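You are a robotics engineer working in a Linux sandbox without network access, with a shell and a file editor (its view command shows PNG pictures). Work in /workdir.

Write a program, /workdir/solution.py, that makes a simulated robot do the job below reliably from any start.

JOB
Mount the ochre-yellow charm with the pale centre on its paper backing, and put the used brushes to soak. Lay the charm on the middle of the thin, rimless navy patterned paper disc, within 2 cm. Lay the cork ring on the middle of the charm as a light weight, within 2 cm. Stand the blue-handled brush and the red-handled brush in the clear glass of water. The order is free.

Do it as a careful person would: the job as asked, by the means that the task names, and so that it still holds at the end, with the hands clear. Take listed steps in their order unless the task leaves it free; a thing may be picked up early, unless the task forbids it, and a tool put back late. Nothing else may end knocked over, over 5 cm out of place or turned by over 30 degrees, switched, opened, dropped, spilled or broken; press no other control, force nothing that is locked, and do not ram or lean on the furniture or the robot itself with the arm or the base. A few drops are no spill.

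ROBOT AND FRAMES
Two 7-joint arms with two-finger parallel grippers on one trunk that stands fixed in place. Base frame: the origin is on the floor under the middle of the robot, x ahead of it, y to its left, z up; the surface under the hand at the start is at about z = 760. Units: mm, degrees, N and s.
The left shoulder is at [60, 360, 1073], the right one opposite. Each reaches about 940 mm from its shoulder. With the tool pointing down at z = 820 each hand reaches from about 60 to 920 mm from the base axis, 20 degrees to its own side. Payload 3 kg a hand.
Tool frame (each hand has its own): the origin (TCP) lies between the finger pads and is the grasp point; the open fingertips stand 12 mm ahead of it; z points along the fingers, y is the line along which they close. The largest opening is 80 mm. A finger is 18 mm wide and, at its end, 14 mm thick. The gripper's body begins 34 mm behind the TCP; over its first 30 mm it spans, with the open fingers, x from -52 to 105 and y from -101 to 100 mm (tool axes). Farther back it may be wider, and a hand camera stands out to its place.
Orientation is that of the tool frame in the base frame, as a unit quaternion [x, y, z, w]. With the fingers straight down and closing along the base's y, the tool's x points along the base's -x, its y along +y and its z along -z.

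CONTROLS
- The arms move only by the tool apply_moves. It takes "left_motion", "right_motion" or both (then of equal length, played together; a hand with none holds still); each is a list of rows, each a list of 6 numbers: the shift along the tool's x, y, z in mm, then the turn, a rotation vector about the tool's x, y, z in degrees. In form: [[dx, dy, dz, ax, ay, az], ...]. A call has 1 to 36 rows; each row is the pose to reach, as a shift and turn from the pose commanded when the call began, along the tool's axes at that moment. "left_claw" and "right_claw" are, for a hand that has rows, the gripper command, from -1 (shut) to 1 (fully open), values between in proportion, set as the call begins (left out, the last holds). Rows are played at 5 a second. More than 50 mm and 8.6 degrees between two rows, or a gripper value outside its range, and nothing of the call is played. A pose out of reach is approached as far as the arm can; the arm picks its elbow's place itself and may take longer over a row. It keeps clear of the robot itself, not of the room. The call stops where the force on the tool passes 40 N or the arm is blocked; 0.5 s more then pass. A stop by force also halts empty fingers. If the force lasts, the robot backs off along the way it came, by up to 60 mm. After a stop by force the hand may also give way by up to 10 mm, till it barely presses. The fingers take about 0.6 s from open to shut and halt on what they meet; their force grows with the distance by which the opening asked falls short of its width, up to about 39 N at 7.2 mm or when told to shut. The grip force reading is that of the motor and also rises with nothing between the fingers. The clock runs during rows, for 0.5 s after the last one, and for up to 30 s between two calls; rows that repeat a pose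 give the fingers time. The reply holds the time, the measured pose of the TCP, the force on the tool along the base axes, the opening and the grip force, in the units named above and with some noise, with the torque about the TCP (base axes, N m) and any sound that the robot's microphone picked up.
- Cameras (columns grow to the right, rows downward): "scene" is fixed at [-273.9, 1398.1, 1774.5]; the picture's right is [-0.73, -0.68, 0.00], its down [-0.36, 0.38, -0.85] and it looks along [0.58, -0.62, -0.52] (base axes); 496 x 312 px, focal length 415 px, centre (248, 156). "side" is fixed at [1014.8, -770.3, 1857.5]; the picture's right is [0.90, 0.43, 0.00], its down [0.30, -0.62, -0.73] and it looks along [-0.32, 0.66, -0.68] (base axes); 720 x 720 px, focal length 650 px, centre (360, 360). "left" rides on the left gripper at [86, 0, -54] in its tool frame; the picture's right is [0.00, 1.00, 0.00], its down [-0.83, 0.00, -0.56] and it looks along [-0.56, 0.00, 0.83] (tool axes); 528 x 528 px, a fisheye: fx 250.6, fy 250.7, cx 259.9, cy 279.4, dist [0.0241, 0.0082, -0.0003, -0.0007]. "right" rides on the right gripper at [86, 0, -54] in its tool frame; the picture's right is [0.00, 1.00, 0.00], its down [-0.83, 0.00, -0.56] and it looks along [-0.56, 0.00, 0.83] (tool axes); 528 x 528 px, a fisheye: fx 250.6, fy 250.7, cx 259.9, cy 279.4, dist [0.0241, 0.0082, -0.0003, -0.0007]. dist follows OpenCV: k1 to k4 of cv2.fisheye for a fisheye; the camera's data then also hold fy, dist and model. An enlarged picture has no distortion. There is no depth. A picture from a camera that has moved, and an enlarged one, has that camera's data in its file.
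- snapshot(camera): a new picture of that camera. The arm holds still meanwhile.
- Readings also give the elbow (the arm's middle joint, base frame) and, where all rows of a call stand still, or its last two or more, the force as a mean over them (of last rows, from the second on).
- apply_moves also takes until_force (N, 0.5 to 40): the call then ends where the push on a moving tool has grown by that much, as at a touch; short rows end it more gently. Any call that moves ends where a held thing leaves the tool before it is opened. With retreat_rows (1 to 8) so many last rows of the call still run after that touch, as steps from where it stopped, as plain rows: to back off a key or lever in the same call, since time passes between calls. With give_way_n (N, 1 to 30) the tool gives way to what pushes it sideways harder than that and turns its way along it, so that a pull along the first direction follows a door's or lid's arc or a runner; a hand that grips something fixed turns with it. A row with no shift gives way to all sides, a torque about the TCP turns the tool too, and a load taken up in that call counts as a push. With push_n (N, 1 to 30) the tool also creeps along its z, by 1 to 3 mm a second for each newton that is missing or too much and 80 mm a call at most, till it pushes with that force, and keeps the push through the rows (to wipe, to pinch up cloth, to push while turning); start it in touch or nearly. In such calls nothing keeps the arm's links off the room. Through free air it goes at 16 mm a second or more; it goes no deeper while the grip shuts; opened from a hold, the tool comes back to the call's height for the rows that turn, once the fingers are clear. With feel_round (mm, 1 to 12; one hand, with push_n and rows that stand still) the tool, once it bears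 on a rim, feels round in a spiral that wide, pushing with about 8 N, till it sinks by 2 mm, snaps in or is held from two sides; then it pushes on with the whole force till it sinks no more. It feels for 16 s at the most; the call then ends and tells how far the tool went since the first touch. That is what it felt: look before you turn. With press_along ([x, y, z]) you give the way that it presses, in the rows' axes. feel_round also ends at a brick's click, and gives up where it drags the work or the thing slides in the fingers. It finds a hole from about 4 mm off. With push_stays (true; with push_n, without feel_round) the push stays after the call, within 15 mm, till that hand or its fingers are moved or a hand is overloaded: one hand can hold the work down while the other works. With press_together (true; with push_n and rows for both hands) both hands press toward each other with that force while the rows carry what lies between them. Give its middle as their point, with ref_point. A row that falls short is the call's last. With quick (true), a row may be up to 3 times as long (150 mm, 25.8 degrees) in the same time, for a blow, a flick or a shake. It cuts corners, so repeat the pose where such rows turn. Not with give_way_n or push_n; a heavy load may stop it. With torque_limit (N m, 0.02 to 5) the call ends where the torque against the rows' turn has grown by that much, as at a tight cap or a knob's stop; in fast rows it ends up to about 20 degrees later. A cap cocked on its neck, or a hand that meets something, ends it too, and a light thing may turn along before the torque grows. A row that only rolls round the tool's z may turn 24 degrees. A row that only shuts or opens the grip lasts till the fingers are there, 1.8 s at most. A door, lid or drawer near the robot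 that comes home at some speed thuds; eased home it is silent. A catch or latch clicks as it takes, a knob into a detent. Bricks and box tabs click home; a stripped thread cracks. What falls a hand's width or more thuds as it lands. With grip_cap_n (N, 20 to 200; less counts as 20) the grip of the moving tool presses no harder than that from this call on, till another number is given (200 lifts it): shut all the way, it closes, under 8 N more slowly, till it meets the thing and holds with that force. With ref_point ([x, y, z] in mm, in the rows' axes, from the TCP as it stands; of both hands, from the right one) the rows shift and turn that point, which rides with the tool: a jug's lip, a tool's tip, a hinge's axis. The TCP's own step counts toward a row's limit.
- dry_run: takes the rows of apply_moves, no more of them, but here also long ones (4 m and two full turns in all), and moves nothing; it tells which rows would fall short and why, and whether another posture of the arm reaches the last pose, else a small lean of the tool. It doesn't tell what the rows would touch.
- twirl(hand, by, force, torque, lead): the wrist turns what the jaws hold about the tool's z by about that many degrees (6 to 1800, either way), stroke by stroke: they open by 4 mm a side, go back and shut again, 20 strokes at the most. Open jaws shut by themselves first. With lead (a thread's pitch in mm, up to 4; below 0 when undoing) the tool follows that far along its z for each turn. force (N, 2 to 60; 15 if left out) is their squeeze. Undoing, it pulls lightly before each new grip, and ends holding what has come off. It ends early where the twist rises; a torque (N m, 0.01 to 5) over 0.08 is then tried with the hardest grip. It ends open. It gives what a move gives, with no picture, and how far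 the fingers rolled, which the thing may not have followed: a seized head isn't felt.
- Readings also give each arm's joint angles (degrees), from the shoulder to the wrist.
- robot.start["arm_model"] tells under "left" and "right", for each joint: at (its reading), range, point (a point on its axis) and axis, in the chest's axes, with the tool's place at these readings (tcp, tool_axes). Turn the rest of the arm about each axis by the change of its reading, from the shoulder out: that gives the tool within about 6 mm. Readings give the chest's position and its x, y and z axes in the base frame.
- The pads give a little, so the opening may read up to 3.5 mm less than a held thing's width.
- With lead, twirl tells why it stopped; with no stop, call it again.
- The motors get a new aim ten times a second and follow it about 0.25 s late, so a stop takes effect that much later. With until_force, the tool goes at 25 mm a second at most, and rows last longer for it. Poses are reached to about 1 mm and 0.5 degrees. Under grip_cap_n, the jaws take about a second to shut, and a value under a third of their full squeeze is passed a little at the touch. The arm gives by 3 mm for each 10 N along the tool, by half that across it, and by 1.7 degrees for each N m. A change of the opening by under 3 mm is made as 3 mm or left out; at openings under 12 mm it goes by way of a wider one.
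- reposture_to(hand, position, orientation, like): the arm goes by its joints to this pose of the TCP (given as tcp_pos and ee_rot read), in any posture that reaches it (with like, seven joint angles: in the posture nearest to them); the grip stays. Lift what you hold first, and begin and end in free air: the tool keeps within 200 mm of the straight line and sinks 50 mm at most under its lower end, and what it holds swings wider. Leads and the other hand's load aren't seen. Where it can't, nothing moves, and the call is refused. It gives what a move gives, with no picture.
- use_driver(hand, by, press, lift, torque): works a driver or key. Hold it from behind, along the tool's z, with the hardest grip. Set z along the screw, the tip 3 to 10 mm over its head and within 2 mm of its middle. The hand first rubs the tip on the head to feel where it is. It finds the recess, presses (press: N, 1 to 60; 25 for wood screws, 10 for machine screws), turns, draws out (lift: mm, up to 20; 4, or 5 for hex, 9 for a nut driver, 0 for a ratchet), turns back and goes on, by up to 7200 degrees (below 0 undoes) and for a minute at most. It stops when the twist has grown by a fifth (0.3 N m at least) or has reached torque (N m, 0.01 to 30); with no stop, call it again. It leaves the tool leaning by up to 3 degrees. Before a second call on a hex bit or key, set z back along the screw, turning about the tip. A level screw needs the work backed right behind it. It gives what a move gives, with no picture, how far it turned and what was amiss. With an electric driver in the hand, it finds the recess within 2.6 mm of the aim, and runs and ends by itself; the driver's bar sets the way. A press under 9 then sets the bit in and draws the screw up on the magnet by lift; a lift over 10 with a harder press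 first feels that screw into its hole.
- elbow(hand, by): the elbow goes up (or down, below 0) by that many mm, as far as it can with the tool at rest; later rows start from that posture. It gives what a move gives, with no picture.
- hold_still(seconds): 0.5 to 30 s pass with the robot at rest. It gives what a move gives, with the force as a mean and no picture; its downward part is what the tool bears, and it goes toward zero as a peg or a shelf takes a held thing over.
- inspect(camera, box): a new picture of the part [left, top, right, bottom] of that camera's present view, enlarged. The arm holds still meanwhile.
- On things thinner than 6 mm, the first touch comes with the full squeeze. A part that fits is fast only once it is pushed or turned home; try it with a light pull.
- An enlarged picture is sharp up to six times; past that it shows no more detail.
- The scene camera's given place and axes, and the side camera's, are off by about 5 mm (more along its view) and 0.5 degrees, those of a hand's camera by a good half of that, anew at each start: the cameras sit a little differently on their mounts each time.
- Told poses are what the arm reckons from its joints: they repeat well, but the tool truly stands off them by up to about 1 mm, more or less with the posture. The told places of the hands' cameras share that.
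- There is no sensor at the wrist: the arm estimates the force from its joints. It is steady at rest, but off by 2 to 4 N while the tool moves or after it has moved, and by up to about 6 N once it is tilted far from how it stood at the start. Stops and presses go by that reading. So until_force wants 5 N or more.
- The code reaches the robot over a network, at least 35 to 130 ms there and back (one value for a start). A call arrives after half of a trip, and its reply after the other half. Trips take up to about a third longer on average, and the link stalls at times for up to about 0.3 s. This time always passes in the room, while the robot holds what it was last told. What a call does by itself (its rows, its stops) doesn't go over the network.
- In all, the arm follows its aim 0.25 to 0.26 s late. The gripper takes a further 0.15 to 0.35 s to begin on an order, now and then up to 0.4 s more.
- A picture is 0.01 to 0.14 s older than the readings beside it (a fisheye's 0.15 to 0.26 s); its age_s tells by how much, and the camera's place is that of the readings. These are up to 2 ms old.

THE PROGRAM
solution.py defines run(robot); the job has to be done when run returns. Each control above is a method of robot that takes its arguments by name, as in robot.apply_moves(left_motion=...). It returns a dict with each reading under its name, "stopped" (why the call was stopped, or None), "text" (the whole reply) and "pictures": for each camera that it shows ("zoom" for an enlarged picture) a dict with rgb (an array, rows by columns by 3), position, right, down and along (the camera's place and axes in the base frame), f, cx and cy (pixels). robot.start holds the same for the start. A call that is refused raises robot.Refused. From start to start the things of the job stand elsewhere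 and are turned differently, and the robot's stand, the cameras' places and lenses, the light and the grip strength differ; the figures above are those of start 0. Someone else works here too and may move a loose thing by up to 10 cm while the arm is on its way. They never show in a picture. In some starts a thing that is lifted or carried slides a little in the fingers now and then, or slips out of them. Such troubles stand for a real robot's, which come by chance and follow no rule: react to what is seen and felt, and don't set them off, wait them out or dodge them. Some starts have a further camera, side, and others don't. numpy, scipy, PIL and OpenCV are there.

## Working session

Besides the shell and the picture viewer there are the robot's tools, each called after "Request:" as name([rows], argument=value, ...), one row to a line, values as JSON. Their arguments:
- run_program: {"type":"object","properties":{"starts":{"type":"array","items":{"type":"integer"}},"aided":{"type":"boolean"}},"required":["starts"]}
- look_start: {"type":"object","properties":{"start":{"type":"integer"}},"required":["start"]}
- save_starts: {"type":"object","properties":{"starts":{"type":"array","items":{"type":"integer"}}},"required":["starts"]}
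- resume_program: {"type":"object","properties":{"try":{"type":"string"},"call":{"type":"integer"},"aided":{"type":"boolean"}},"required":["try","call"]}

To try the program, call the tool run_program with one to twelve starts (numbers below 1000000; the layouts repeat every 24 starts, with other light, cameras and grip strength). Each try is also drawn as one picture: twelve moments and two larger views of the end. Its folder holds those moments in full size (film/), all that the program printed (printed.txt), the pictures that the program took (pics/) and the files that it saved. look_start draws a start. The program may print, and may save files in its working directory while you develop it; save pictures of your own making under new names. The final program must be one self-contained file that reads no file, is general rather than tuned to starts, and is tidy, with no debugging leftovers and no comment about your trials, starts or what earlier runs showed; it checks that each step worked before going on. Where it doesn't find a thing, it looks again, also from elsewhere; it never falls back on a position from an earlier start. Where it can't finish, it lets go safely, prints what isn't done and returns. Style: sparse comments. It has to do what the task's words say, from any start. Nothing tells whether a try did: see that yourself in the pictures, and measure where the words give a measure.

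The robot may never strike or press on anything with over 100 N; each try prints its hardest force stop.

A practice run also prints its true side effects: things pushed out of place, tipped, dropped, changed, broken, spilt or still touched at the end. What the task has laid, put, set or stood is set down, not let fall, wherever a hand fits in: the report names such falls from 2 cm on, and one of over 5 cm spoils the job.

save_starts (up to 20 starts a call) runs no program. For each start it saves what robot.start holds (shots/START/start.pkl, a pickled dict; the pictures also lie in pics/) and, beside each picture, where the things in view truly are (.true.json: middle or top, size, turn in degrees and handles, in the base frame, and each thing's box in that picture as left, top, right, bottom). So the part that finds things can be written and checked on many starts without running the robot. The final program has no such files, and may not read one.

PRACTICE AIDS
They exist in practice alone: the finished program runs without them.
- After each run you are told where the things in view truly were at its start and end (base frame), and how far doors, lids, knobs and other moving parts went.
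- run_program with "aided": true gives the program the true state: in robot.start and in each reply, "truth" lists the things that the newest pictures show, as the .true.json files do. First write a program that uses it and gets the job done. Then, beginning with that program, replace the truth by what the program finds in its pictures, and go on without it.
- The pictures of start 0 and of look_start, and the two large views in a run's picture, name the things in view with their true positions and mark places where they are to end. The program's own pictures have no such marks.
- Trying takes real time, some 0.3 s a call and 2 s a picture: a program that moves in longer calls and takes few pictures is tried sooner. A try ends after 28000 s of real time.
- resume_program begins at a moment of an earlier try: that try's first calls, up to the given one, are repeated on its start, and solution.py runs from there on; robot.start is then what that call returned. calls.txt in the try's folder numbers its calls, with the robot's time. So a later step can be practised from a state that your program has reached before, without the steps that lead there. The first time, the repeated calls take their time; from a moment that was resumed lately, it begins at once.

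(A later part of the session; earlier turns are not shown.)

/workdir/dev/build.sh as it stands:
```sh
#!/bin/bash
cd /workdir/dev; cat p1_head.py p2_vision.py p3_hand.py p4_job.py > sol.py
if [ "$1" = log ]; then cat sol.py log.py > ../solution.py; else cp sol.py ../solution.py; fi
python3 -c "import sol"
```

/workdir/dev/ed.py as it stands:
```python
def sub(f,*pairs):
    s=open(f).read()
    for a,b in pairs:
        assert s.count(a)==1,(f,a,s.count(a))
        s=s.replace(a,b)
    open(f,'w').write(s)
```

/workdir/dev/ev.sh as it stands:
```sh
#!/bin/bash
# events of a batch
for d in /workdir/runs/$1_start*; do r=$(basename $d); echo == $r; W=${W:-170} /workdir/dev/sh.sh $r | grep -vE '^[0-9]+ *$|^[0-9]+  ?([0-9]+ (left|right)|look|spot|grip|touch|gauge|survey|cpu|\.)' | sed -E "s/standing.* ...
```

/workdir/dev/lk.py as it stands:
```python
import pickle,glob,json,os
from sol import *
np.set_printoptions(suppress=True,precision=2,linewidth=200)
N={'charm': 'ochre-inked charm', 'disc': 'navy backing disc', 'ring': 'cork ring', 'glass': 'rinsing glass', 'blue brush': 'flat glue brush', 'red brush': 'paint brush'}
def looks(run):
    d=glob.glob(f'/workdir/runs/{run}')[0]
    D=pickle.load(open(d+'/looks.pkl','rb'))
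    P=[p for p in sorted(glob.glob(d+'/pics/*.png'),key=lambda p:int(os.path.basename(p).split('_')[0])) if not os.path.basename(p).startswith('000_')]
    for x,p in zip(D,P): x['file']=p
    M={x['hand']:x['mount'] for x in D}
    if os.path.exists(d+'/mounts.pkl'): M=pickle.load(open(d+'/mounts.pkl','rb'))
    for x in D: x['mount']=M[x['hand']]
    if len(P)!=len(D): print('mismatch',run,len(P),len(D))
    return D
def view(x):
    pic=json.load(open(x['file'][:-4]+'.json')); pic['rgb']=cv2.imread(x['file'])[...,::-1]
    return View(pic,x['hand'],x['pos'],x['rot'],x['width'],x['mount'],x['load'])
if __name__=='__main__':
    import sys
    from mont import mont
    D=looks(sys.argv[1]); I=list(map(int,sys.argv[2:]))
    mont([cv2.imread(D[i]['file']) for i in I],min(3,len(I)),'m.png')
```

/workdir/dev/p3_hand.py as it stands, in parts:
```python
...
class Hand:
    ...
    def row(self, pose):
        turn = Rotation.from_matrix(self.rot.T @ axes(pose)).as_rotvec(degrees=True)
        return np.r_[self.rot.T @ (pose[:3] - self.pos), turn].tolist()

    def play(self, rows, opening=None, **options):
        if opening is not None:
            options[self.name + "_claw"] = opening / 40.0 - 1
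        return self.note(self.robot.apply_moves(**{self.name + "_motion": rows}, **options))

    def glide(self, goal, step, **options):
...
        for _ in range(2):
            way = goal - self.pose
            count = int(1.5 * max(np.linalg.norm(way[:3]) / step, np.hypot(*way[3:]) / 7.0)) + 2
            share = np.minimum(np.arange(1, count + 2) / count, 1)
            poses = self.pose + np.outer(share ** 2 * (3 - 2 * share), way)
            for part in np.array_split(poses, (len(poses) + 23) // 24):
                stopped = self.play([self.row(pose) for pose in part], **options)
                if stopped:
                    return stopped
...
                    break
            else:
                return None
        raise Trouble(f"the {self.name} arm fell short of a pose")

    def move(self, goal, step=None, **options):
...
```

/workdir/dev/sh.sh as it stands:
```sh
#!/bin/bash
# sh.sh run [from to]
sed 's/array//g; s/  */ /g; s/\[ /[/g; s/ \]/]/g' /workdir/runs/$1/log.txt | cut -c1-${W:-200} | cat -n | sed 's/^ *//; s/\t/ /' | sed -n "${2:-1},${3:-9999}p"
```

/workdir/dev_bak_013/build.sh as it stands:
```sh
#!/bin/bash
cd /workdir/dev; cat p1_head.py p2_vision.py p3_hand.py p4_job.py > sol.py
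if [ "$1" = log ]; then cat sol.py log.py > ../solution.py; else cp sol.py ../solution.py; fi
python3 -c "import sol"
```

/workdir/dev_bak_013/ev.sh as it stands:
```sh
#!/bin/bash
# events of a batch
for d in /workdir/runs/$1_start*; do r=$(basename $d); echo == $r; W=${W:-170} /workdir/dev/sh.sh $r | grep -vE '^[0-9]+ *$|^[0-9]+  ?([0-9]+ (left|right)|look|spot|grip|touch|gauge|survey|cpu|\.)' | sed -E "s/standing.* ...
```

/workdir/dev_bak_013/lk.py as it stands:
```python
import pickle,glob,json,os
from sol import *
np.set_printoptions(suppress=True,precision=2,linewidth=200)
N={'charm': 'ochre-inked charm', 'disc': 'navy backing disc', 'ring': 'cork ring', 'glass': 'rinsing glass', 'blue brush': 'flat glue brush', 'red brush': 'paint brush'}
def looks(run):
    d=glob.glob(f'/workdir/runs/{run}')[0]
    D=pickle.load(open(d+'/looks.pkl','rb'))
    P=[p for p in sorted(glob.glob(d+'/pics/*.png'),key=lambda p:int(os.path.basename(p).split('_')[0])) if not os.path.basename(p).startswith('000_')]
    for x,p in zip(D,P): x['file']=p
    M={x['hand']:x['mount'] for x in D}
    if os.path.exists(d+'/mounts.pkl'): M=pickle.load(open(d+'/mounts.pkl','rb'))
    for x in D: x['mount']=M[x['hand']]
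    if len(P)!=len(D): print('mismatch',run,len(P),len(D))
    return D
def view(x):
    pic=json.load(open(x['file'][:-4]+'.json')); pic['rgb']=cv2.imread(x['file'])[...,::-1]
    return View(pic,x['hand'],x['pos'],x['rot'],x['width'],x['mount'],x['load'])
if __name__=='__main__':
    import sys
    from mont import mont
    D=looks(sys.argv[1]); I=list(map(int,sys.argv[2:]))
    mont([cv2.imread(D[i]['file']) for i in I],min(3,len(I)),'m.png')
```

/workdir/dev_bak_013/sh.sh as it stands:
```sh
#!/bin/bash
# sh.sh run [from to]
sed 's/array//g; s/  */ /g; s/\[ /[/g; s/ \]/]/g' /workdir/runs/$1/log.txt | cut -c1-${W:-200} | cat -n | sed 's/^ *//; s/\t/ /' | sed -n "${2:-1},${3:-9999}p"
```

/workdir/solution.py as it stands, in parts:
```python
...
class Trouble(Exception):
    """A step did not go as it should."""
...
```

```bash
cd /workdir/dev; python3 - <<'E'
from ed import sub
sub('p3_hand.py',
('''        way = goal - self.pose
        count = int(1.5 * max(np.linalg.norm(way[:3]) / step, np.hypot(*way[3:]) / 7.0)) + 2
        share = np.minimum(np.arange(1, count + 2) / count, 1)
        poses = self.pose + np.outer(share ** 2 * (3 - 2 * share), way)
        for part in np.array_split(poses, (len(poses) + 23) // 24):
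            stopped = self.play([self.row(pose) for pose in part], **options)
            if stopped:
                return stopped
            if np.linalg.norm(self.row(part[-1])[:3]) > 12 or np.linalg.norm(self.row(part[-1])[3:]) > 4:
                raise Trouble(f"the {self.name} arm fell short of a pose")
        return None
''','''        """Go to a pose with a soft start and end; tell why the arm was stopped, if it was."""
        for _ in range(2):
            way = goal - self.pose
            count = int(1.5 * max(np.linalg.norm(way[:3]) / step, np.hypot(*way[3:]) / 7.0)) + 2
            share = np.minimum(np.arange(1, count + 2) / count, 1)
            poses = self.pose + np.outer(share ** 2 * (3 - 2 * share), way)
            for part in np.array_split(poses, (len(poses) + 23) // 24):
                stopped = self.play([self.row(pose) for pose in part], **options)
                if stopped:
                    return stopped
                short = self.row(part[-1])
                if np.linalg.norm(short[:3]) > 12 or np.linalg.norm(short[3:]) > 4:
                    break
            else:
                return None
        raise Trouble(f"the {self.name} arm fell short of a pose")
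'''))
E
./build.sh log; grep -n "def glide" -A20 p3_hand.py; tail -5 ../solution.py
```

```text
94:    def glide(self, goal, step, **options):
95-        """Go to a pose with a soft start and end; tell why the arm was stopped, if it was."""
96-        for _ in range(2):
97-            way = goal - self.pose
98-            count = int(1.5 * max(np.linalg.norm(way[:3]) / step, np.hypot(*way[3:]) / 7.0)) + 2
99-            share = np.minimum(np.arange(1, count + 2) / count, 1)
100-            poses = self.pose + np.outer(share ** 2 * (3 - 2 * share), way)
101-            for part in np.array_split(poses, (len(poses) + 23) // 24):
102-                stopped = self.play([self.row(pose) for pose in part], **options)
103-                if stopped:
104-                    return stopped
105-                short = self.row(part[-1])
106-                if np.linalg.norm(short[:3]) > 12 or np.linalg.norm(short[3:]) > 4:
107-                    break
108-            else:
109-                return None
110-        raise Trouble(f"the {self.name} arm fell short of a pose")
111-
112-    def move(self, goal, step=None, **options):
113-        stopped = self.glide(goal, step or (22.0 if self.held else 36.0), **options)
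114-        self.check_hold()
def run(robot):
    t = _time.process_time()
    try: _run(_Proxy(robot))
    finally:
        pickle.dump(_D, open('looks.pkl', 'wb')); print('cpu', round(_time.process_time() - t)); _F.close()
```

Request:
run_program(starts=[46,52,53,54,55,56,57,58,59], aided=true)

```text
start 46: the program ran to its end; ended at 393 s after 185 calls; force stops 0; side effects: none; picture: runs/020_start46/film.png
truly, at the start (base frame, mm): ochre-inked charm middle [877.0, -43.0, 764.0], turned -53.0 degrees; navy backing disc middle [840.0, 11.0, 761.0], turned 22.0 degrees; cork ring middle [619.0, 345.0, 766.0], turned 78.0 degrees; flat glue brush middle [793.0, -117.0, 764.0], turned -97.0 degrees; water glass top [716.0, -378.0, 766.0], turned 160.0 degrees; charm stand middle [1186.0, 840.0, 849.0], turned -180.0 degrees; paint brush middle [610.0, -179.0, 764.0], turned 88.0 degrees; rinsing glass middle [716.0, -378.0, 803.0], turned 160.0 degrees; heat tool switch middle [880.0, -505.0, 814.0], slid to 0.0 (shut 0.0, open 10.0); felt-faced presser middle [930.0, -285.0, 792.0], turned -90.0 degrees; punch lever middle [923.0, 435.0, 870.0], turned to -18.0 degrees (shut -18.0, open 8.0); craft heat tool middle [880.0, -481.0, 786.0], turned -90.0 degrees
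truly, at the end (base frame, mm): ochre-inked charm middle [848.0, 16.0, 764.0], turned -63.0 degrees; navy backing disc middle [838.0, 12.0, 760.0], turned 22.0 degrees; cork ring middle [841.0, 13.0, 775.0], turned -6.0 degrees; flat glue brush middle [718.0, -353.0, 841.0], turned -90.0 degrees; water glass top [716.0, -378.0, 766.0], turned 160.0 degrees; charm stand middle [1186.0, 840.0, 849.0], turned -180.0 degrees; paint brush middle [709.0, -353.0, 842.0], turned -92.0 degrees
truly, parts that move: heat tool switch slides from 0 (shut) to 10 (open) mm: 0 at the start, 0 to 0 on the way, 0 at the end; punch lever turns from -18 (shut) to 8 (open) degrees: -18 at the start, -18 to -18 on the way, -18 at the end; punch ram slides from -18 (shut) to 8 (open) mm: -17.6 at the start, -17.6 to -17.6 on the way, -17.6 at the end; punch drawer slides from 0 (shut) to 135 (open) mm: 0 at the start, 0 to 0 on the way, 0 at the end
All done.

start 52: the program ran to its end; ended at 508 s after 235 calls; force stops 0; side effects: none; picture: runs/020_start52/film.png
truly, at the start (base frame, mm): ochre-inked charm middle [601.0, 79.0, 764.0], turned 142.0 degrees; navy backing disc middle [653.0, 112.0, 761.0], turned -47.0 degrees; cork ring middle [324.0, 345.0, 766.0], turned 164.0 degrees; flat glue brush middle [546.0, -140.0, 764.0], turned 92.0 degrees; water glass top [372.0, -321.0, 766.0], turned 96.0 degrees; charm stand middle [975.0, 873.0, 849.0], turned 107.0 degrees; paint brush middle [403.0, -70.0, 764.0], turned 30.0 degrees; felt-faced presser middle [630.0, -235.0, 792.0], turned -90.0 degrees; lid middle [675.0, -155.0, 830.0], turned -90.0 degrees; decoupage glue jar middle [675.0, -155.0, 796.0], turned -90.0 degrees; heat tool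 switch middle [580.0, -455.0, 814.0], slid to 0.0 (shut 0.0, open 10.0); rose pendant middle [669.0, -320.0, 761.0], turned -82.0 degrees; rinsing glass middle [372.0, -321.0, 803.0], turned 96.0 degrees; craft heat tool middle [580.0, -431.0, 786.0], turned -90.0 degrees; bluebell pendant middle [682.0, -375.0, 761.0], turned -82.0 degrees; resin brush middle [745.0, -400.0, 764.0], turned 86.0 degrees
truly, at the end (base frame, mm): ochre-inked charm middle [648.0, 103.0, 765.0], turned 148.0 degrees; navy backing disc middle [653.0, 112.0, 761.0], turned -47.0 degrees; cork ring middle [652.0, 111.0, 775.0], turned 164.0 degrees; flat glue brush middle [350.0, -332.0, 841.0], turned 30.0 degrees; water glass top [372.0, -321.0, 766.0], turned 96.0 degrees; charm stand middle [975.0, 873.0, 849.0], turned 107.0 degrees; paint brush middle [353.0, -340.0, 842.0], turned 27.0 degrees; punch lever middle [623.0, 485.0, 870.0], turned to -18.0 degrees (shut -18.0, open 8.0); heat tool switch middle [580.0, -455.0, 814.0], slid to 0.0 (shut 0.0, open 10.0); punch ram middle [630.0, 485.0, 834.0], slid to -17.6 (shut -18.0, open 8.0); purple patterned card middle [545.0, 595.0, 760.0], turned -87.0 degrees; craft heat tool middle [580.0, -431.0, 786.0], turned -90.0 degrees; punch drawer middle [582.0, 485.0, 770.0], slid to 0.0 (shut 0.0, open 135.0); rinsing glass middle [372.0, -321.0, 803.0], turned 96.0 degrees; plywood round middle [560.0, 690.0, 761.0], turned -50.0 degrees; circle punch middle [610.0, 485.0, 810.0], turned -90.0 degrees
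truly, parts that move: heat tool switch slides from 0 (shut) to 10 (open) mm: 0 at the start, 0 to 0 on the way, 0 at the end; punch lever turns from -18 (shut) to 8 (open) degrees: -18 at the start, -18 to -18 on the way, -18 at the end; punch ram slides from -18 (shut) to 8 (open) mm: -17.6 at the start, -17.6 to -17.6 on the way, -17.6 at the end; punch drawer slides from 0 (shut) to 135 (open) mm: 0 at the start, 0 to 0 on the way, 0 at the end; domes drawer slides from 0 (shut) to 88 (open) mm: 0 at the start, 0 to 0 on the way, 0 at the end; rounds drawer slides from 0 (shut) to 88 (open) mm: 0 at the start, 0 to 0 on the way, 0 at the end; thread drawer slides from 0 (shut) to 88 (open) mm: 0 at the start, 0 to 0 on the way, 0 at the end; keys drawer slides from 0 (shut) to 88 (open) mm: 0 at the start, 0 to 0 on the way, 0 at the end
All done.

start 53: the program ran to its end; ended at 522 s after 252 calls; force stops 0; side effects: none; picture: runs/020_start53/film.png
truly, at the start (base frame, mm): ochre-inked charm middle [756.0, 121.0, 764.0], turned 50.0 degrees; navy backing disc middle [683.0, 40.0, 761.0], turned 78.0 degrees; cork ring middle [550.0, 253.0, 766.0], turned -166.0 degrees; flat glue brush middle [680.0, -96.0, 764.0], turned -43.0 degrees; water glass top [499.0, -348.0, 766.0], turned 65.0 degrees; charm stand middle [1065.0, 821.0, 849.0], turned 174.0 degrees; paint brush middle [413.0, -150.0, 764.0], turned 56.0 degrees; rinsing glass middle [499.0, -348.0, 803.0], turned 65.0 degrees; felt-faced presser middle [780.0, -235.0, 792.0], turned -90.0 degrees; lid middle [825.0, -155.0, 830.0], turned -90.0 degrees; finished flower charm middle [793.0, 221.0, 764.0], turned -62.0 degrees; heat tool switch middle [730.0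, -455.0, 814.0], slid to 0.0 (shut 0.0, open 10.0); craft heat tool middle [730.0, -431.0, 786.0], turned -90.0 degrees; decoupage glue jar middle [825.0, -155.0, 796.0], turned -90.0 degrees; punch lever middle [773.0, 485.0, 870.0], turned to -18.0 degrees (shut -18.0, open 8.0); rose pendant middle [819.0, -320.0, 761.0], turned -82.0 degrees
truly, at the end (base frame, mm): ochre-inked charm middle [677.0, 45.0, 764.0], turned 50.0 degrees; navy backing disc middle [683.0, 40.0, 760.0], turned 78.0 degrees; cork ring middle [684.0, 40.0, 775.0], turned -167.0 degrees; flat glue brush middle [480.0, -332.0, 841.0], turned -45.0 degrees; water glass top [499.0, -348.0, 766.0], turned 65.0 degrees; charm stand middle [1065.0, 821.0, 849.0], turned 174.0 degrees; paint brush middle [486.0, -326.0, 843.0], turned -41.0 degrees; rinsing glass middle [499.0, -348.0, 803.0], turned 65.0 degrees; punch lever middle [773.0, 485.0, 870.0], turned to -18.0 degrees (shut -18.0, open 8.0); heat tool switch middle [730.0, -455.0, 814.0], slid to 0.0 (shut 0.0, open 10.0); purple patterned card middle [695.0, 595.0, 760.0], turned -87.0 degrees
truly, parts that move: heat tool switch slides from 0 (shut) to 10 (open) mm: 0 at the start, 0 to 0 on the way, 0 at the end; punch lever turns from -18 (shut) to 8 (open) degrees: -18 at the start, -18 to -18 on the way, -18 at the end; punch ram slides from -18 (shut) to 8 (open) mm: -17.6 at the start, -17.6 to -17.6 on the way, -17.6 at the end; punch drawer slides from 0 (shut) to 135 (open) mm: 0 at the start, 0 to 0 on the way, 0 at the end; curing lamp button slides from 0 (shut) to 3 (open) mm: -0 at the start, -0 to -0 on the way, -0 at the end; buttons drawer slides from 0 (shut) to 88 (open) mm: 0 at the start, 0 to 0 on the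 way, 0 at the end
soak: the left arm fell short of a pose
soak: the red brush slipped out of the fingers
All done.

start 54: the program ran to its end; ended at 611 s after 308 calls; force stops 0; side effects: none; picture: runs/020_start54/film.png
truly, at the start (base frame, mm): ochre-inked charm middle [780.0, 51.0, 764.0], turned -100.0 degrees; navy backing disc middle [771.0, -18.0, 761.0], turned 98.0 degrees; cork ring middle [490.0, 273.0, 766.0], turned 55.0 degrees; flat glue brush middle [653.0, -151.0, 764.0], turned -12.0 degrees; water glass top [567.0, -419.0, 766.0], turned 113.0 degrees; charm stand middle [1036.0, 830.0, 849.0], turned -147.0 degrees; paint brush middle [465.0, -6.0, 764.0], turned 69.0 degrees; rinsing glass middle [567.0, -419.0, 803.0], turned 113.0 degrees; punch lever middle [773.0, 435.0, 870.0], turned to -18.0 degrees (shut -18.0, open 8.0); finished flower charm middle [793.0, 171.0, 764.0], turned -62.0 degrees; felt-faced presser middle [780.0, -285.0, 792.0], turned -90.0 degrees; punch ram middle [780.0, 435.0, 834.0], slid to -17.6 (shut -18.0, open 8.0); punch drawer middle [732.0, 435.0, 770.0], slid to 0.0 (shut 0.0, open 135.0); lid middle [825.0, -205.0, 830.0], turned -90.0 degrees; heat tool switch middle [730.0, -505.0, 814.0], slid to 0.0 (shut 0.0, open 10.0); craft heat tool middle [730.0, -480.0, 786.0], turned -90.0 degrees
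truly, at the end (base frame, mm): ochre-inked charm middle [781.0, -20.0, 764.0], turned -100.0 degrees; navy backing disc middle [771.0, -18.0, 760.0], turned 98.0 degrees; cork ring middle [774.0, -18.0, 775.0], turned -55.0 degrees; flat glue brush middle [548.0, -402.0, 841.0], turned -46.0 degrees; water glass top [567.0, -419.0, 766.0], turned 113.0 degrees; charm stand middle [1036.0, 830.0, 849.0], turned -147.0 degrees; paint brush middle [496.0, -45.0, 764.0], turned 60.0 degrees; rinsing glass middle [567.0, -419.0, 803.0], turned 113.0 degrees; purple patterned card middle [695.0, 545.0, 760.0], turned -87.0 degrees; punch lever middle [773.0, 435.0, 870.0], turned to -18.0 degrees (shut -18.0, open 8.0); craft heat tool middle [730.0, -480.0, 786.0], turned -90.0 degrees
truly, parts that move: punch lever turns from -18 (shut) to 8 (open) degrees: -18 at the start, -18 to -18 on the way, -18 at the end; punch ram slides from -18 (shut) to 8 (open) mm: -17.6 at the start, -17.6 to -17.6 on the way, -17.6 at the end; punch drawer slides from 0 (shut) to 135 (open) mm: 0 at the start, 0 to 0 on the way, 0 at the end; heat tool switch slides from 0 (shut) to 10 (open) mm: 0 at the start, 0 to 0 on the way, 0 at the end; keys drawer slides from 0 (shut) to 88 (open) mm: 0 at the start, 0 to 0 on the way, 0 at the end; buttons drawer slides from 0 (shut) to 88 (open) mm: 0 at the start, 0 to 0 on the way, 0 at the end
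Not done: red brush in the glass

start 55: the program ran to its end; ended at 386 s after 188 calls; force stops 0; side effects: none; picture: runs/020_start55/film.png
truly, at the start (base frame, mm): ochre-inked charm middle [865.0, 193.0, 764.0], turned 101.0 degrees; navy backing disc middle [821.0, 102.0, 761.0], turned -14.0 degrees; cork ring middle [467.0, 432.0, 766.0], turned -164.0 degrees; flat glue brush middle [726.0, -87.0, 764.0], turned -1.0 degrees; water glass top [675.0, 64.0, 766.0], turned 33.0 degrees; charm stand middle [1148.0, 975.0, 849.0], turned 40.0 degrees; paint brush middle [444.0, -39.0, 764.0], turned -85.0 degrees; heat tool switch middle [780.0, -355.0, 814.0], slid to 0.0 (shut 0.0, open 10.0); felt-faced presser middle [830.0, -135.0, 792.0], turned -90.0 degrees; lid middle [875.0, -55.0, 830.0], turned -90.0 degrees; craft heat tool middle [780.0, -331.0, 786.0], turned -90.0 degrees; rinsing glass middle [675.0, 64.0, 803.0], turned 33.0 degrees; rose pendant middle [869.0, -220.0, 761.0], turned -82.0 degrees; decoupage glue jar middle [875.0, -55.0, 796.0], turned -90.0 degrees; bluebell pendant middle [882.0, -275.0, 761.0], turned -82.0 degrees; ink-stained scrap paper middle [803.0, 165.0, 760.0], its own corners [[730.0, 248.0, 760.0], [729.0, 82.0, 763.0], [875.0, 81.0, 760.0], [876.0, 247.0, 763.0]], 100% lying open
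truly, at the end (base frame, mm): ochre-inked charm middle [812.0, 98.0, 764.0], turned 101.0 degrees; navy backing disc middle [821.0, 101.0, 760.0], turned -14.0 degrees; cork ring middle [819.0, 99.0, 775.0], turned 26.0 degrees; flat glue brush middle [654.0, 51.0, 841.0], turned 27.0 degrees; water glass top [675.0, 64.0, 766.0], turned 33.0 degrees; charm stand middle [1148.0, 975.0, 849.0], turned 40.0 degrees; paint brush middle [700.0, 70.0, 842.0], turned 179.0 degrees
truly, parts that move: heat tool switch slides from 0 (shut) to 10 (open) mm: 0 at the start, 0 to 0 on the way, 0 at the end; punch lever turns from -18 (shut) to 8 (open) degrees: -18 at the start, -18 to -18 on the way, -18 at the end; punch ram slides from -18 (shut) to 8 (open) mm: -17.6 at the start, -17.6 to -17.6 on the way, -17.6 at the end; punch drawer slides from 0 (shut) to 135 (open) mm: 0 at the start, 0 to 0 on the way, 0 at the end; curing lamp button slides from 0 (shut) to 3 (open) mm: -0 at the start, -0 to -0 on the way, -0 at the end
All done.

start 56: the program ran to its end; ended at 391 s after 184 calls; force stops 0; side effects: none; picture: runs/020_start56/film.png
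truly, at the start (base frame, mm): ochre-inked charm middle [789.0, 202.0, 764.0], turned -25.0 degrees; navy backing disc middle [826.0, 148.0, 761.0], turned 115.0 degrees; cork ring middle [640.0, 154.0, 766.0], turned 65.0 degrees; flat glue brush middle [711.0, -105.0, 764.0], turned 92.0 degrees; water glass top [559.0, -347.0, 766.0], turned -64.0 degrees; charm stand middle [1149.0, 982.0, 849.0], turned -110.0 degrees; paint brush middle [590.0, 247.0, 764.0], turned -15.0 degrees; rinsing glass middle [559.0, -347.0, 803.0], turned -64.0 degrees; heat tool switch middle [780.0, -355.0, 814.0], slid to 0.0 (shut 0.0, open 10.0); craft heat tool middle [780.0, -330.0, 786.0], turned -90.0 degrees; felt-faced presser middle [830.0, -135.0, 792.0], turned -90.0 degrees; ink-stained scrap paper middle [803.0, 165.0, 760.0], its own corners [[730.0, 248.0, 760.0], [729.0, 82.0, 763.0], [875.0, 82.0, 760.0], [876.0, 248.0, 763.0]], 100% lying open; lid middle [875.0, -55.0, 830.0], turned -90.0 degrees; rose pendant middle [869.0, -219.0, 761.0], turned -82.0 degrees; bluebell pendant middle [882.0, -274.0, 761.0], turned -82.0 degrees; finished flower charm middle [843.0, 321.0, 764.0], turned -62.0 degrees
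truly, at the end (base frame, mm): ochre-inked charm middle [834.0, 151.0, 764.0], turned -64.0 degrees; navy backing disc middle [826.0, 148.0, 761.0], turned 115.0 degrees; cork ring middle [826.0, 147.0, 775.0], turned 35.0 degrees; flat glue brush middle [548.0, -324.0, 841.0], turned -71.0 degrees; water glass top [559.0, -347.0, 766.0], turned -64.0 degrees; charm stand middle [1149.0, 982.0, 849.0], turned -110.0 degrees; paint brush middle [556.0, -322.0, 842.0], turned -68.0 degrees; rinsing glass middle [559.0, -347.0, 803.0], turned -64.0 degrees
truly, parts that move: heat tool switch slides from 0 (shut) to 10 (open) mm: 0 at the start, 0 to 0 on the way, 0 at the end; punch lever turns from -18 (shut) to 8 (open) degrees: -18 at the start, -18 to -18 on the way, -18 at the end; punch ram slides from -18 (shut) to 8 (open) mm: -17.6 at the start, -17.6 to -17.6 on the way, -17.6 at the end; punch drawer slides from 0 (shut) to 135 (open) mm: 0 at the start, 0 to 0 on the way, 0 at the end; curing lamp button slides from 0 (shut) to 3 (open) mm: -0 at the start, -0 to -0 on the way, -0 at the end
All done.

start 57: the program ran to its end; ended at 431 s after 206 calls; force stops 0; side effects: none; picture: runs/020_start57/film.png
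truly, at the start (base frame, mm): ochre-inked charm middle [870.0, 72.0, 764.0], turned 110.0 degrees; navy backing disc middle [775.0, -24.0, 761.0], turned -18.0 degrees; cork ring middle [574.0, 389.0, 766.0], turned 28.0 degrees; flat glue brush middle [752.0, -268.0, 764.0], turned 67.0 degrees; water glass top [651.0, -216.0, 766.0], turned -105.0 degrees; charm stand middle [1089.0, 779.0, 849.0], turned -90.0 degrees; paint brush middle [570.0, -121.0, 764.0], turned 167.0 degrees; rinsing glass middle [651.0, -216.0, 803.0], turned -105.0 degrees; felt-faced presser middle [830.0, -285.0, 792.0], turned -90.0 degrees; heat tool switch middle [780.0, -505.0, 814.0], slid to 0.0 (shut 0.0, open 10.0); craft heat tool middle [780.0, -480.0, 786.0], turned -90.0 degrees; lid middle [875.0, -205.0, 830.0], turned -90.0 degrees; decoupage glue jar middle [875.0, -205.0, 796.0], turned -90.0 degrees; rose pendant middle [869.0, -369.0, 761.0], turned -82.0 degrees; finished flower charm middle [843.0, 171.0, 764.0], turned -62.0 degrees; ink-stained scrap paper middle [803.0, 15.0, 760.0], its own corners [[730.0, 98.0, 760.0], [729.0, -68.0, 763.0], [875.0, -68.0, 760.0], [876.0, 98.0, 763.0]], 100% lying open
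truly, at the end (base frame, mm): ochre-inked charm middle [768.0, -32.0, 764.0], turned 130.0 degrees; navy backing disc middle [773.0, -24.0, 761.0], turned -19.0 degrees; cork ring middle [776.0, -28.0, 775.0], turned 88.0 degrees; flat glue brush middle [658.0, -192.0, 841.0], turned -109.0 degrees; water glass top [651.0, -216.0, 766.0], turned -105.0 degrees; charm stand middle [1089.0, 779.0, 849.0], turned -90.0 degrees; paint brush middle [666.0, -194.0, 843.0], turned -105.0 degrees
truly, parts that move: heat tool switch slides from 0 (shut) to 10 (open) mm: 0 at the start, 0 to 0 on the way, 0 at the end; punch lever turns from -18 (shut) to 8 (open) degrees: -18 at the start, -18 to -18 on the way, -18 at the end; punch ram slides from -18 (shut) to 8 (open) mm: -17.6 at the start, -17.6 to -17.6 on the way, -17.6 at the end; punch drawer slides from 0 (shut) to 135 (open) mm: 0 at the start, 0 to 0 on the way, 0 at the end
All done.

start 58: the program ran to its end; ended at 388 s after 185 calls; force stops 0; side effects: none; picture: runs/020_start58/film.png
truly, at the start (base frame, mm): ochre-inked charm middle [751.0, 2.0, 764.0], turned 24.0 degrees; navy backing disc middle [781.0, 75.0, 761.0], turned 22.0 degrees; cork ring middle [613.0, 262.0, 766.0], turned 70.0 degrees; flat glue brush middle [653.0, -80.0, 764.0], turned -179.0 degrees; water glass top [544.0, -421.0, 766.0], turned -78.0 degrees; charm stand middle [1095.0, 851.0, 849.0], turned -90.0 degrees; paint brush middle [484.0, -71.0, 764.0], turned 75.0 degrees; rinsing glass middle [544.0, -421.0, 803.0], turned -78.0 degrees; ink-stained scrap paper middle [753.0, 65.0, 760.0], its own corners [[680.0, 148.0, 760.0], [679.0, -18.0, 763.0], [825.0, -19.0, 760.0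], [826.0, 147.0, 763.0]], 100% lying open; finished flower charm middle [793.0, 221.0, 764.0], turned -62.0 degrees; heat tool switch middle [730.0, -455.0, 814.0], slid to 0.0 (shut 0.0, open 10.0); felt-faced presser middle [780.0, -235.0, 792.0], turned -90.0 degrees; craft heat tool middle [730.0, -431.0, 786.0], turned -90.0 degrees; punch lever middle [773.0, 485.0, 870.0], turned to -18.0 degrees (shut -18.0, open 8.0)
truly, at the end (base frame, mm): ochre-inked charm middle [784.0, 82.0, 764.0], turned -16.0 degrees; navy backing disc middle [780.0, 74.0, 760.0], turned 22.0 degrees; cork ring middle [782.0, 74.0, 775.0], turned 40.0 degrees; flat glue brush middle [541.0, -396.0, 841.0], turned -88.0 degrees; water glass top [544.0, -421.0, 766.0], turned -78.0 degrees; charm stand middle [1095.0, 851.0, 849.0], turned -90.0 degrees; paint brush middle [550.0, -395.0, 843.0], turned -87.0 degrees; rinsing glass middle [544.0, -421.0, 803.0], turned -78.0 degrees; punch lever middle [773.0, 485.0, 870.0], turned to -18.0 degrees (shut -18.0, open 8.0); heat tool switch middle [730.0, -455.0, 814.0], slid to 0.0 (shut 0.0, open 10.0); purple patterned card middle [695.0, 595.0, 760.0], turned -87.0 degrees
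truly, parts that move: heat tool switch slides from 0 (shut) to 10 (open) mm: 0 at the start, 0 to 0 on the way, 0 at the end; punch lever turns from -18 (shut) to 8 (open) degrees: -18 at the start, -18 to -18 on the way, -18 at the end; punch ram slides from -18 (shut) to 8 (open) mm: -17.6 at the start, -17.6 to -17.6 on the way, -17.6 at the end; punch drawer slides from 0 (shut) to 135 (open) mm: 0 at the start, 0 to 0 on the way, 0 at the end; curing lamp button slides from 0 (shut) to 3 (open) mm: -0 at the start, -0 to -0 on the way, -0 at the end; buttons drawer slides from 0 (shut) to 88 (open) mm: 0 at the start, 0 to 0 on the way, 0 at the end
All done.

start 59: the program ran to its end; ended at 497 s after 244 calls; force stops 0; side effects: none; picture: runs/020_start59/film.png
truly, at the start (base frame, mm): ochre-inked charm middle [678.0, -16.0, 765.0], turned -139.0 degrees; navy backing disc middle [617.0, -16.0, 761.0], turned 171.0 degrees; cork ring middle [476.0, 383.0, 766.0], turned -79.0 degrees; flat glue brush middle [523.0, -273.0, 764.0], turned 2.0 degrees; water glass top [436.0, -109.0, 766.0], turned 76.0 degrees; charm stand middle [1008.0, 823.0, 849.0], turned 112.0 degrees; paint brush middle [308.0, -206.0, 764.0], turned 87.0 degrees; felt-faced presser middle [680.0, -285.0, 792.0], turned -90.0 degrees; lid middle [725.0, -205.0, 830.0], turned -90.0 degrees; heat tool switch middle [630.0, -505.0, 814.0], slid to 0.0 (shut 0.0, open 10.0); rose pendant middle [719.0, -370.0, 761.0], turned -82.0 degrees; decoupage glue jar middle [725.0, -205.0, 796.0], turned -90.0 degrees; craft heat tool middle [630.0, -481.0, 786.0], turned -90.0 degrees; bluebell pendant middle [732.0, -425.0, 761.0], turned -82.0 degrees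; rinsing glass middle [436.0, -109.0, 803.0], turned 76.0 degrees; punch lever middle [673.0, 435.0, 870.0], turned to -18.0 degrees (shut -18.0, open 8.0)
truly, at the end (base frame, mm): ochre-inked charm middle [623.0, -22.0, 764.0], turned -139.0 degrees; navy backing disc middle [618.0, -16.0, 760.0], turned 171.0 degrees; cork ring middle [618.0, -16.0, 775.0], turned -78.0 degrees; flat glue brush middle [410.0, -109.0, 843.0], turned 2.0 degrees; water glass top [436.0, -109.0, 766.0], turned 76.0 degrees; charm stand middle [1008.0, 823.0, 849.0], turned 112.0 degrees; paint brush middle [411.0, -101.0, 844.0], turned 5.0 degrees; heat tool switch middle [630.0, -505.0, 814.0], slid to 0.0 (shut 0.0, open 10.0); punch lever middle [673.0, 435.0, 870.0], turned to -18.0 degrees (shut -18.0, open 8.0); purple patterned card middle [595.0, 545.0, 760.0], turned -87.0 degrees; craft heat tool middle [630.0, -481.0, 786.0], turned -90.0 degrees; plywood round middle [610.0, 640.0, 761.0], turned -50.0 degrees; punch ram middle [680.0, 435.0, 834.0], slid to -17.6 (shut -18.0, open 8.0); kraft price tag middle [552.0, 760.0, 760.0], turned -90.0 degrees; punch drawer middle [632.0, 435.0, 770.0], slid to 0.0 (shut 0.0, open 135.0); plywood round middle [670.0, 645.0, 761.0], turned -90.0 degrees
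truly, parts that move: heat tool switch slides from 0 (shut) to 10 (open) mm: 0 at the start, 0 to 0 on the way, 0 at the end; punch lever turns from -18 (shut) to 8 (open) degrees: -18 at the start, -18 to -18 on the way, -18 at the end; punch ram slides from -18 (shut) to 8 (open) mm: -17.6 at the start, -17.6 to -17.6 on the way, -17.6 at the end; punch drawer slides from 0 (shut) to 135 (open) mm: 0 at the start, 0 to 0 on the way, 0 at the end; domes drawer slides from 0 (shut) to 88 (open) mm: 0 at the start, 0 to 0 on the way, 0 at the end; keys drawer slides from 0 (shut) to 88 (open) mm: 0 at the start, 0 to 0 on the way, 0 at the end; buttons drawer slides from 0 (shut) to 88 (open) mm: 0 at the start, 0 to 0 on the way, 0 at the end; backs drawer slides from 0 (shut) to 88 (open) mm: 0 at the start, 0 to 0 on the way, 0 at the end
soak: the blue brush slipped out of the fingers
soak: the red brush slipped out of the fingers
All done.
```

```bash
cd /workdir/dev; ./ev.sh 020 | cut -c1-200 | sed -n '/020_start52/,/020_start55/p'
```

```text
== 020_start52
29 plan left [607.7 85.6 773.1 -130. 0.] [654.4 110.1 775.1 -130. 0.]
58 plan right [325.7 343.3 773.1 90. 0.] [652.8 108.4 783.6 90. 0.]
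91 plan right [545.5 -110.4 774.9 102.3 30.] None
118 plan left [327.1 49.7 774.9 -150.5 30.] [345.7 -336.6 887.2 -150. -38.]
152 standing blue
154 plan left [376.7 -86.8 774.9 -149.8 30.] [342.3 -322.4 887.2 -150. -38.]
202  reposture_to [-36.8, -14.7, 7.3, 130.7, -1.4, 83.6, -9.8]
208 standing both
218 All done.
== 020_start53
29 plan left [763.5 114. 773.5 -60. 0.] [684.2 39.9 775.5 -60. 0.]
57 plan left [551.8 252.1 774.9 20. 15.] [684.2 37.6 785.4 20. 15.]
90 plan right [657.8 -74.7 775.2 137. 20.] [477.8 -326.5 886.5 135. -48.]
125 standing blue
127 plan left [395.7 -176. 775.3 -123.6 38.] [521. -371.8 888.5 -75. -30.]
144 soak: the left arm fell short of a pose
155 plan right [421.5 -7.6 775.4 -89.9 30.] [491.4 -319.9 887.7 135. -38.]
163 plan right [477.5 -14.8 775.4 -88.5 30.] [491.4 -319.9 887.7 135. -38.]
179 !! 198 ['stopped in row 11 (right hand): the held thing left the tool
181 soak: the red brush slipped out of the fingers
187 plan right [480.1 -32.6 775.4 -68.7 30.] [491.4 -319.9 887.7 135. -38.]
218  reposture_to [-35.4, -14.7, 6.0, 130.8, -1.9, 83.4, -9.4]
222 standing both
231 All done.
== 020_start54
29 plan left [771.5 53.5 773.9 -160. 15.] [772.1 -17.9 775.9 -160. 15.]
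56 plan left [490.9 273.4 774.3 -40. 25.] [773. -17.2 784.8 -150. 25.]
89 plan right [622.6 -145.2 774.4 168.5 30.] [545.4 -398.3 886.6 135. -38.]
122 standing blue
123 plan right [467.3 -1.7 774.2 68.9 20.] None
147 plan right [499.2 -40.6 774.2 59.7 20.] None
170 plan right [499.3 -41.1 774.2 60. 20.] None
192 plan right [499.4 -40.2 774.2 59.7 20.] None
215 plan right [499.4 -40.9 774.2 60.1 20.] None
237 plan right [500. -41.1 774.2 60.1 20.] None
260 plan right [499.4 -40.5 774.2 59.5 20.] None
294 standing blue
296 Not done: red brush in the glass
== 020_start55
```

```bash
cd /workdir/dev; ./sh.sh 020_start53 | cut -c1-200 | grep -B14 -A10 "fell short"
```

```text
130  look 27 
131  spot red brush (([412.8, -152.4]), 56, 0.0, 0.99) true [413.0, -150.0, 764.0] yaw 56.0 tilt 0
132  147 left [396.2 -177.4 815.3 -123.6 38.] err [0.4 0.2 -0. -0.1 -0.2] w 25.8 [48 50 24 86 -50 80 -32] 
133  look 28 
134  spot red brush (([413.7, -152.]), 56, 0.0, 0.99) true [413.0, -150.0, 764.0] yaw 56.0 tilt 0
135  150 left [396.2 -177.4 781.3 -123.6 38.] err [-0.6 0.2 -0.5 0.4 0.1] w 25.8 [49 54 23 84 -51 78 -30] 
136  151 left [396.2 -177.4 763.3 -123.6 38.] err [0.5 0. 12.1 0.4 0.1] w 25.8 [49 55 23 84 -51 78 -30] STOP
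137  touch None 0.1
138  152 left [396.2 -177.4 776. -123.6 38.] err [-0.2 0. -0.2 -0.1 0.1] w 25.8 [49 55 23 84 -51 78 -31] 
139  grip 0 5.6
140  155 left [396.2 -177.4 810.4 -123.6 38.] err [-0.3 0.1 0.5 -0.1 0.1] w 5.6 [48 50 24 86 -50 80 -32] 
141  look 29 red brush true [413.0, -150.0, 799.0] yaw 57.0 tilt 1
142  gauge 0.3 [88.6 0. 82.4] 38.1 err [-0.1 -2. 1.7] -1.0
143  158 left [395.9 -177.4 925. -123.7 38.1] err [0.2 0.5 0.1 -0. -0.3] w 5.3 [47 40 26 87 -45 87 -38] 
144 soak: the left arm fell short of a pose
145  162 left [420. 0. 835.9 -90. 38.1] err [-0.7 -1.1 -0.7 -0.2 -0.1] w 5.3 [39 32 15 110 -30 74 -18] 
146  163 left [420. 0. 781.9 -90. 38.1] err [-0.1 0.3 0.1 0.4 -0.3] w 5.3 [39 38 14 109 -32 70 -16] 
147  164 left [420. 0. 763.9 -90. 38.1] err [0. 0.2 11.6 -0.2 -0.1] w 5.3 [40 39 14 109 -33 69 -16] STOP
148  touch red brush -0.4
149  grip 22 22.4
150  167 left [420. 0.3 815.5 -90.3 38.] err [-0.1 -0.2 -0.2 0. 0.] w 22.4 [39 34 14 110 -31 72 -17] 
151  168 left [479.1 -25.8 960. -90.3 20.] err [0.2 0. 0.5 0.1 0.3] w 22.4 [30 20 18 108 -21 70 -32] 
152  look 30 
153  spot red brush (([421.5, 34.4]), 90, 0.0, 0.98) true [420.0, 36.0, 764.0] yaw 90.0 tilt 0
154  172 left [400. 560. 1080. 20. 20.] err [0.5 -0.5 1.4 0.1 0.2] w 22.4 [-10 -15 -17 130 -7 84 -4] 
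```

```bash
cd /workdir/dev; ./sh.sh 020_start54 | cut -c1-260 | sed -n '27p;104,124p;286,296p'; cat bm.py | head -60
```

```text
27 survey 760.5 {'charm': (([771.5, 53.5]), 351, 0.94), 'disc': (([772.1, -17.9]), 0, 0.85), 'ring': (([490.9, 273.4]), 0, 0.9), 'glass': (([567.2, -420.]), 0, 0.72), 'blue brush': (([652. , -151.2]), -1
104  gauge 1.1 [97.5 0. 70.1] 30.3 err [-0.8 -0.1 0.8] 0.3
105  119 right [591.1 -359.1 1002.6 135. -12.] err [-1.7 0.7 -0.2 -0.1 0.4] w 5.5 [-31 7 30 120 5 62 -139] 
106  look 23 blue brush true [600.0, -369.0, 973.0] yaw -45.0 tilt 41
107  spot glass (([566.2, -418.9]), 0, 0.0, 0.78) true [567.0, -419.0, 803.0] yaw 113.0 tilt 0
108  122 right [548.7 -401.5 987.6 135. -37.7] err [-0.1 0.4 -0.1 -0.1 -0.2] w 5.5 [-37 16 26 111 14 86 -149] 
109  look 24 blue brush true [549.0, -401.0, 954.0] yaw -46.0 tilt 67
110  gauge 0.0 [97.5 0. 70.1] 30.3 err [-0.1 -0.4 1.9] 1.2
111  125 right [547.7 -400.4 982.6 135. -37.7] err [-0.4 -0.3 0.2 0. -0.] w 5.5 [-37 16 26 112 14 85 -150] 
112  126 right [547.7 -400.4 888.6 135. -37.7] err [0.2 -0.3 -0.6 -0.1 -0.1] w 5.5 [-35 26 25 115 11 74 -150] 
113  127 right [547.7 -400.4 870.6 135. -37.7] err [0.3 0.1 12. -0.1 -0.1] w 5.5 [-35 26 25 115 11 73 -151] STOP
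114  touch blue brush 0.0
115  grip 22 21.6
116  130 right [567.4 -420. 918.2 134.9 -37.8] err [0.4 0.2 0. 0. -0.1] w 21.6 [-36 26 24 109 10 80 -150] 
117  132 right [562.8 -337.6 1000. 44.9 20.] err [-0.3 -0.1 -0.2 0.2 -0.2] w 21.6 [-20 6 28 120 -16 71 -30] 
118  look 25 
119  135 right [647.6 -422.3 1000. 45.1 20.] err [-0.3 -1.2 0.1 -0.2 0.2] w 21.6 [-22 21 23 101 -22 76 -36] 
120  look 26 
121  spot glass (([569.5, -418.8]), 0, 0.0, 0.7) true [567.0, -419.0, 803.0] yaw 113.0 tilt 0
122 standing {'blue brush': (([584.5, -438.8, 768.]), ([512.5, -365.4, 915.7]))}
123 plan right [467.3 -1.7 774.2 68.9 20.] None
124  139 right [467.3 -1.7 910. 68.9 20.] err [1.5 1.2 -1.1 -0.1 0.1] w 25.5 [6 27 41 112 -27 69 -8] 
286  spot charm None true [781.0, -20.0, 764.0] yaw -100.0 tilt 1
287  spot ring (([774.1, -18.6]), 0, np.float64(8.0), 0.9) true [774.0, -18.0, 775.0] yaw -55.0 tilt 1
288  301 right [724. 9.6 910. 149.7 20.1] err [0. -0.2 -0.1 -0. -0.5] w 22.0 [10 49 32 79 -50 57 -92] 
289  302 right [545.5 -341.1 1000. 59.7 20.] err [-0.2 0.5 1.3 0. 0.] w 22.0 [-13 1 20 127 -18 66 -43] 
290  look 49 
291  305 right [649.1 -401.6 1000. 59.7 20.] err [0.2 -0.3 -0.5 -0. 0.1] w 22.0 [-17 18 20 105 -24 71 -47] 
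292  look 50 
293  spot glass (([569.2, -419.3]), 0, 0.0, 0.72) true [567.0, -419.0, 803.0] yaw 113.0 tilt 0
294 standing {'blue brush': (([584.2, -439.3, 768.]), ([512.1, -365.9, 915.7]))}
295  308 right [400. -560. 1080. -20. 20.] err [-0.5 0.2 -0.3 -0. -0.1] w 22.0 [-32 -15 3 131 -2 84 -9] 
296 Not done: red brush in the glass
from lk import *
import sys
ims=[]
for run in sys.argv[1:]:
    D=looks(run); V=[view(d) for d in D[:12]]
    t=flatten(V,level(*AREA,TABLE,3))[0]
    l,r,y=np.moveaxis(t,-1,0); g=l-(r-y)/3; im=np.clip(np.exp(np.dstack([g+r,g,g-y]))*150,0,255)
    bare,_=map_table(V)
    ims.append(np.where(bare[...,None],im*[.6,1,.6],im).astype(np.uint8)[::-1,::-1,::-1])
cv2.imwrite('m.png',np.vstack([np.hstack(ims[i:i+3]) for i in range(0,len(ims),3)]))
```

```bash
cd /workdir/dev; cat lk.py; ls; ls /workdir/shots | head -3
```

```text
import pickle,glob,json,os
from sol import *
np.set_printoptions(suppress=True,precision=2,linewidth=200)
N={'charm': 'ochre-inked charm', 'disc': 'navy backing disc', 'ring': 'cork ring', 'glass': 'rinsing glass', 'blue brush': 'flat glue brush', 'red brush': 'paint brush'}
def looks(run):
    d=glob.glob(f'/workdir/runs/{run}')[0]
    D=pickle.load(open(d+'/looks.pkl','rb'))
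    P=[p for p in sorted(glob.glob(d+'/pics/*.png'),key=lambda p:int(os.path.basename(p).split('_')[0])) if not os.path.basename(p).startswith('000_')]
    for x,p in zip(D,P): x['file']=p
    M={x['hand']:x['mount'] for x in D}
    if os.path.exists(d+'/mounts.pkl'): M=pickle.load(open(d+'/mounts.pkl','rb'))
    for x in D: x['mount']=M[x['hand']]
    if len(P)!=len(D): print('mismatch',run,len(P),len(D))
    return D
def view(x):
    pic=json.load(open(x['file'][:-4]+'.json')); pic['rgb']=cv2.imread(x['file'])[...,::-1]
    return View(pic,x['hand'],x['pos'],x['rot'],x['width'],x['mount'],x['load'])
if __name__=='__main__':
    import sys
    from mont import mont
    D=looks(sys.argv[1]); I=list(map(int,sys.argv[2:]))
    mont([cv2.imread(D[i]['file']) for i in I],min(3,len(I)),'m.png')
R.pkl
aid1.py
base.py
bm.py
build.sh
chk.py
collect.py
data.py
ed.py
ev.sh
exp_off.py
held.pkl
hm.py
hm_a.png
lk.py
log.py
m.png
mont.py
o19.txt
p1_head.py
p2_vision.py
p3_hand.py
p4_job.py
sh.sh
side0.png
side1.png
sol.py
t1.py
t10.py
t11.py
t12.py
t13.py
t14.py
t15.py
t16.py
t17.py
t18.py
t19.py
t2.py
t20.py
t3.py
t4.py
t5.py
t6.py
t7.py
t8.py
t9.py
tr.py
vis.py
0
1
10
```

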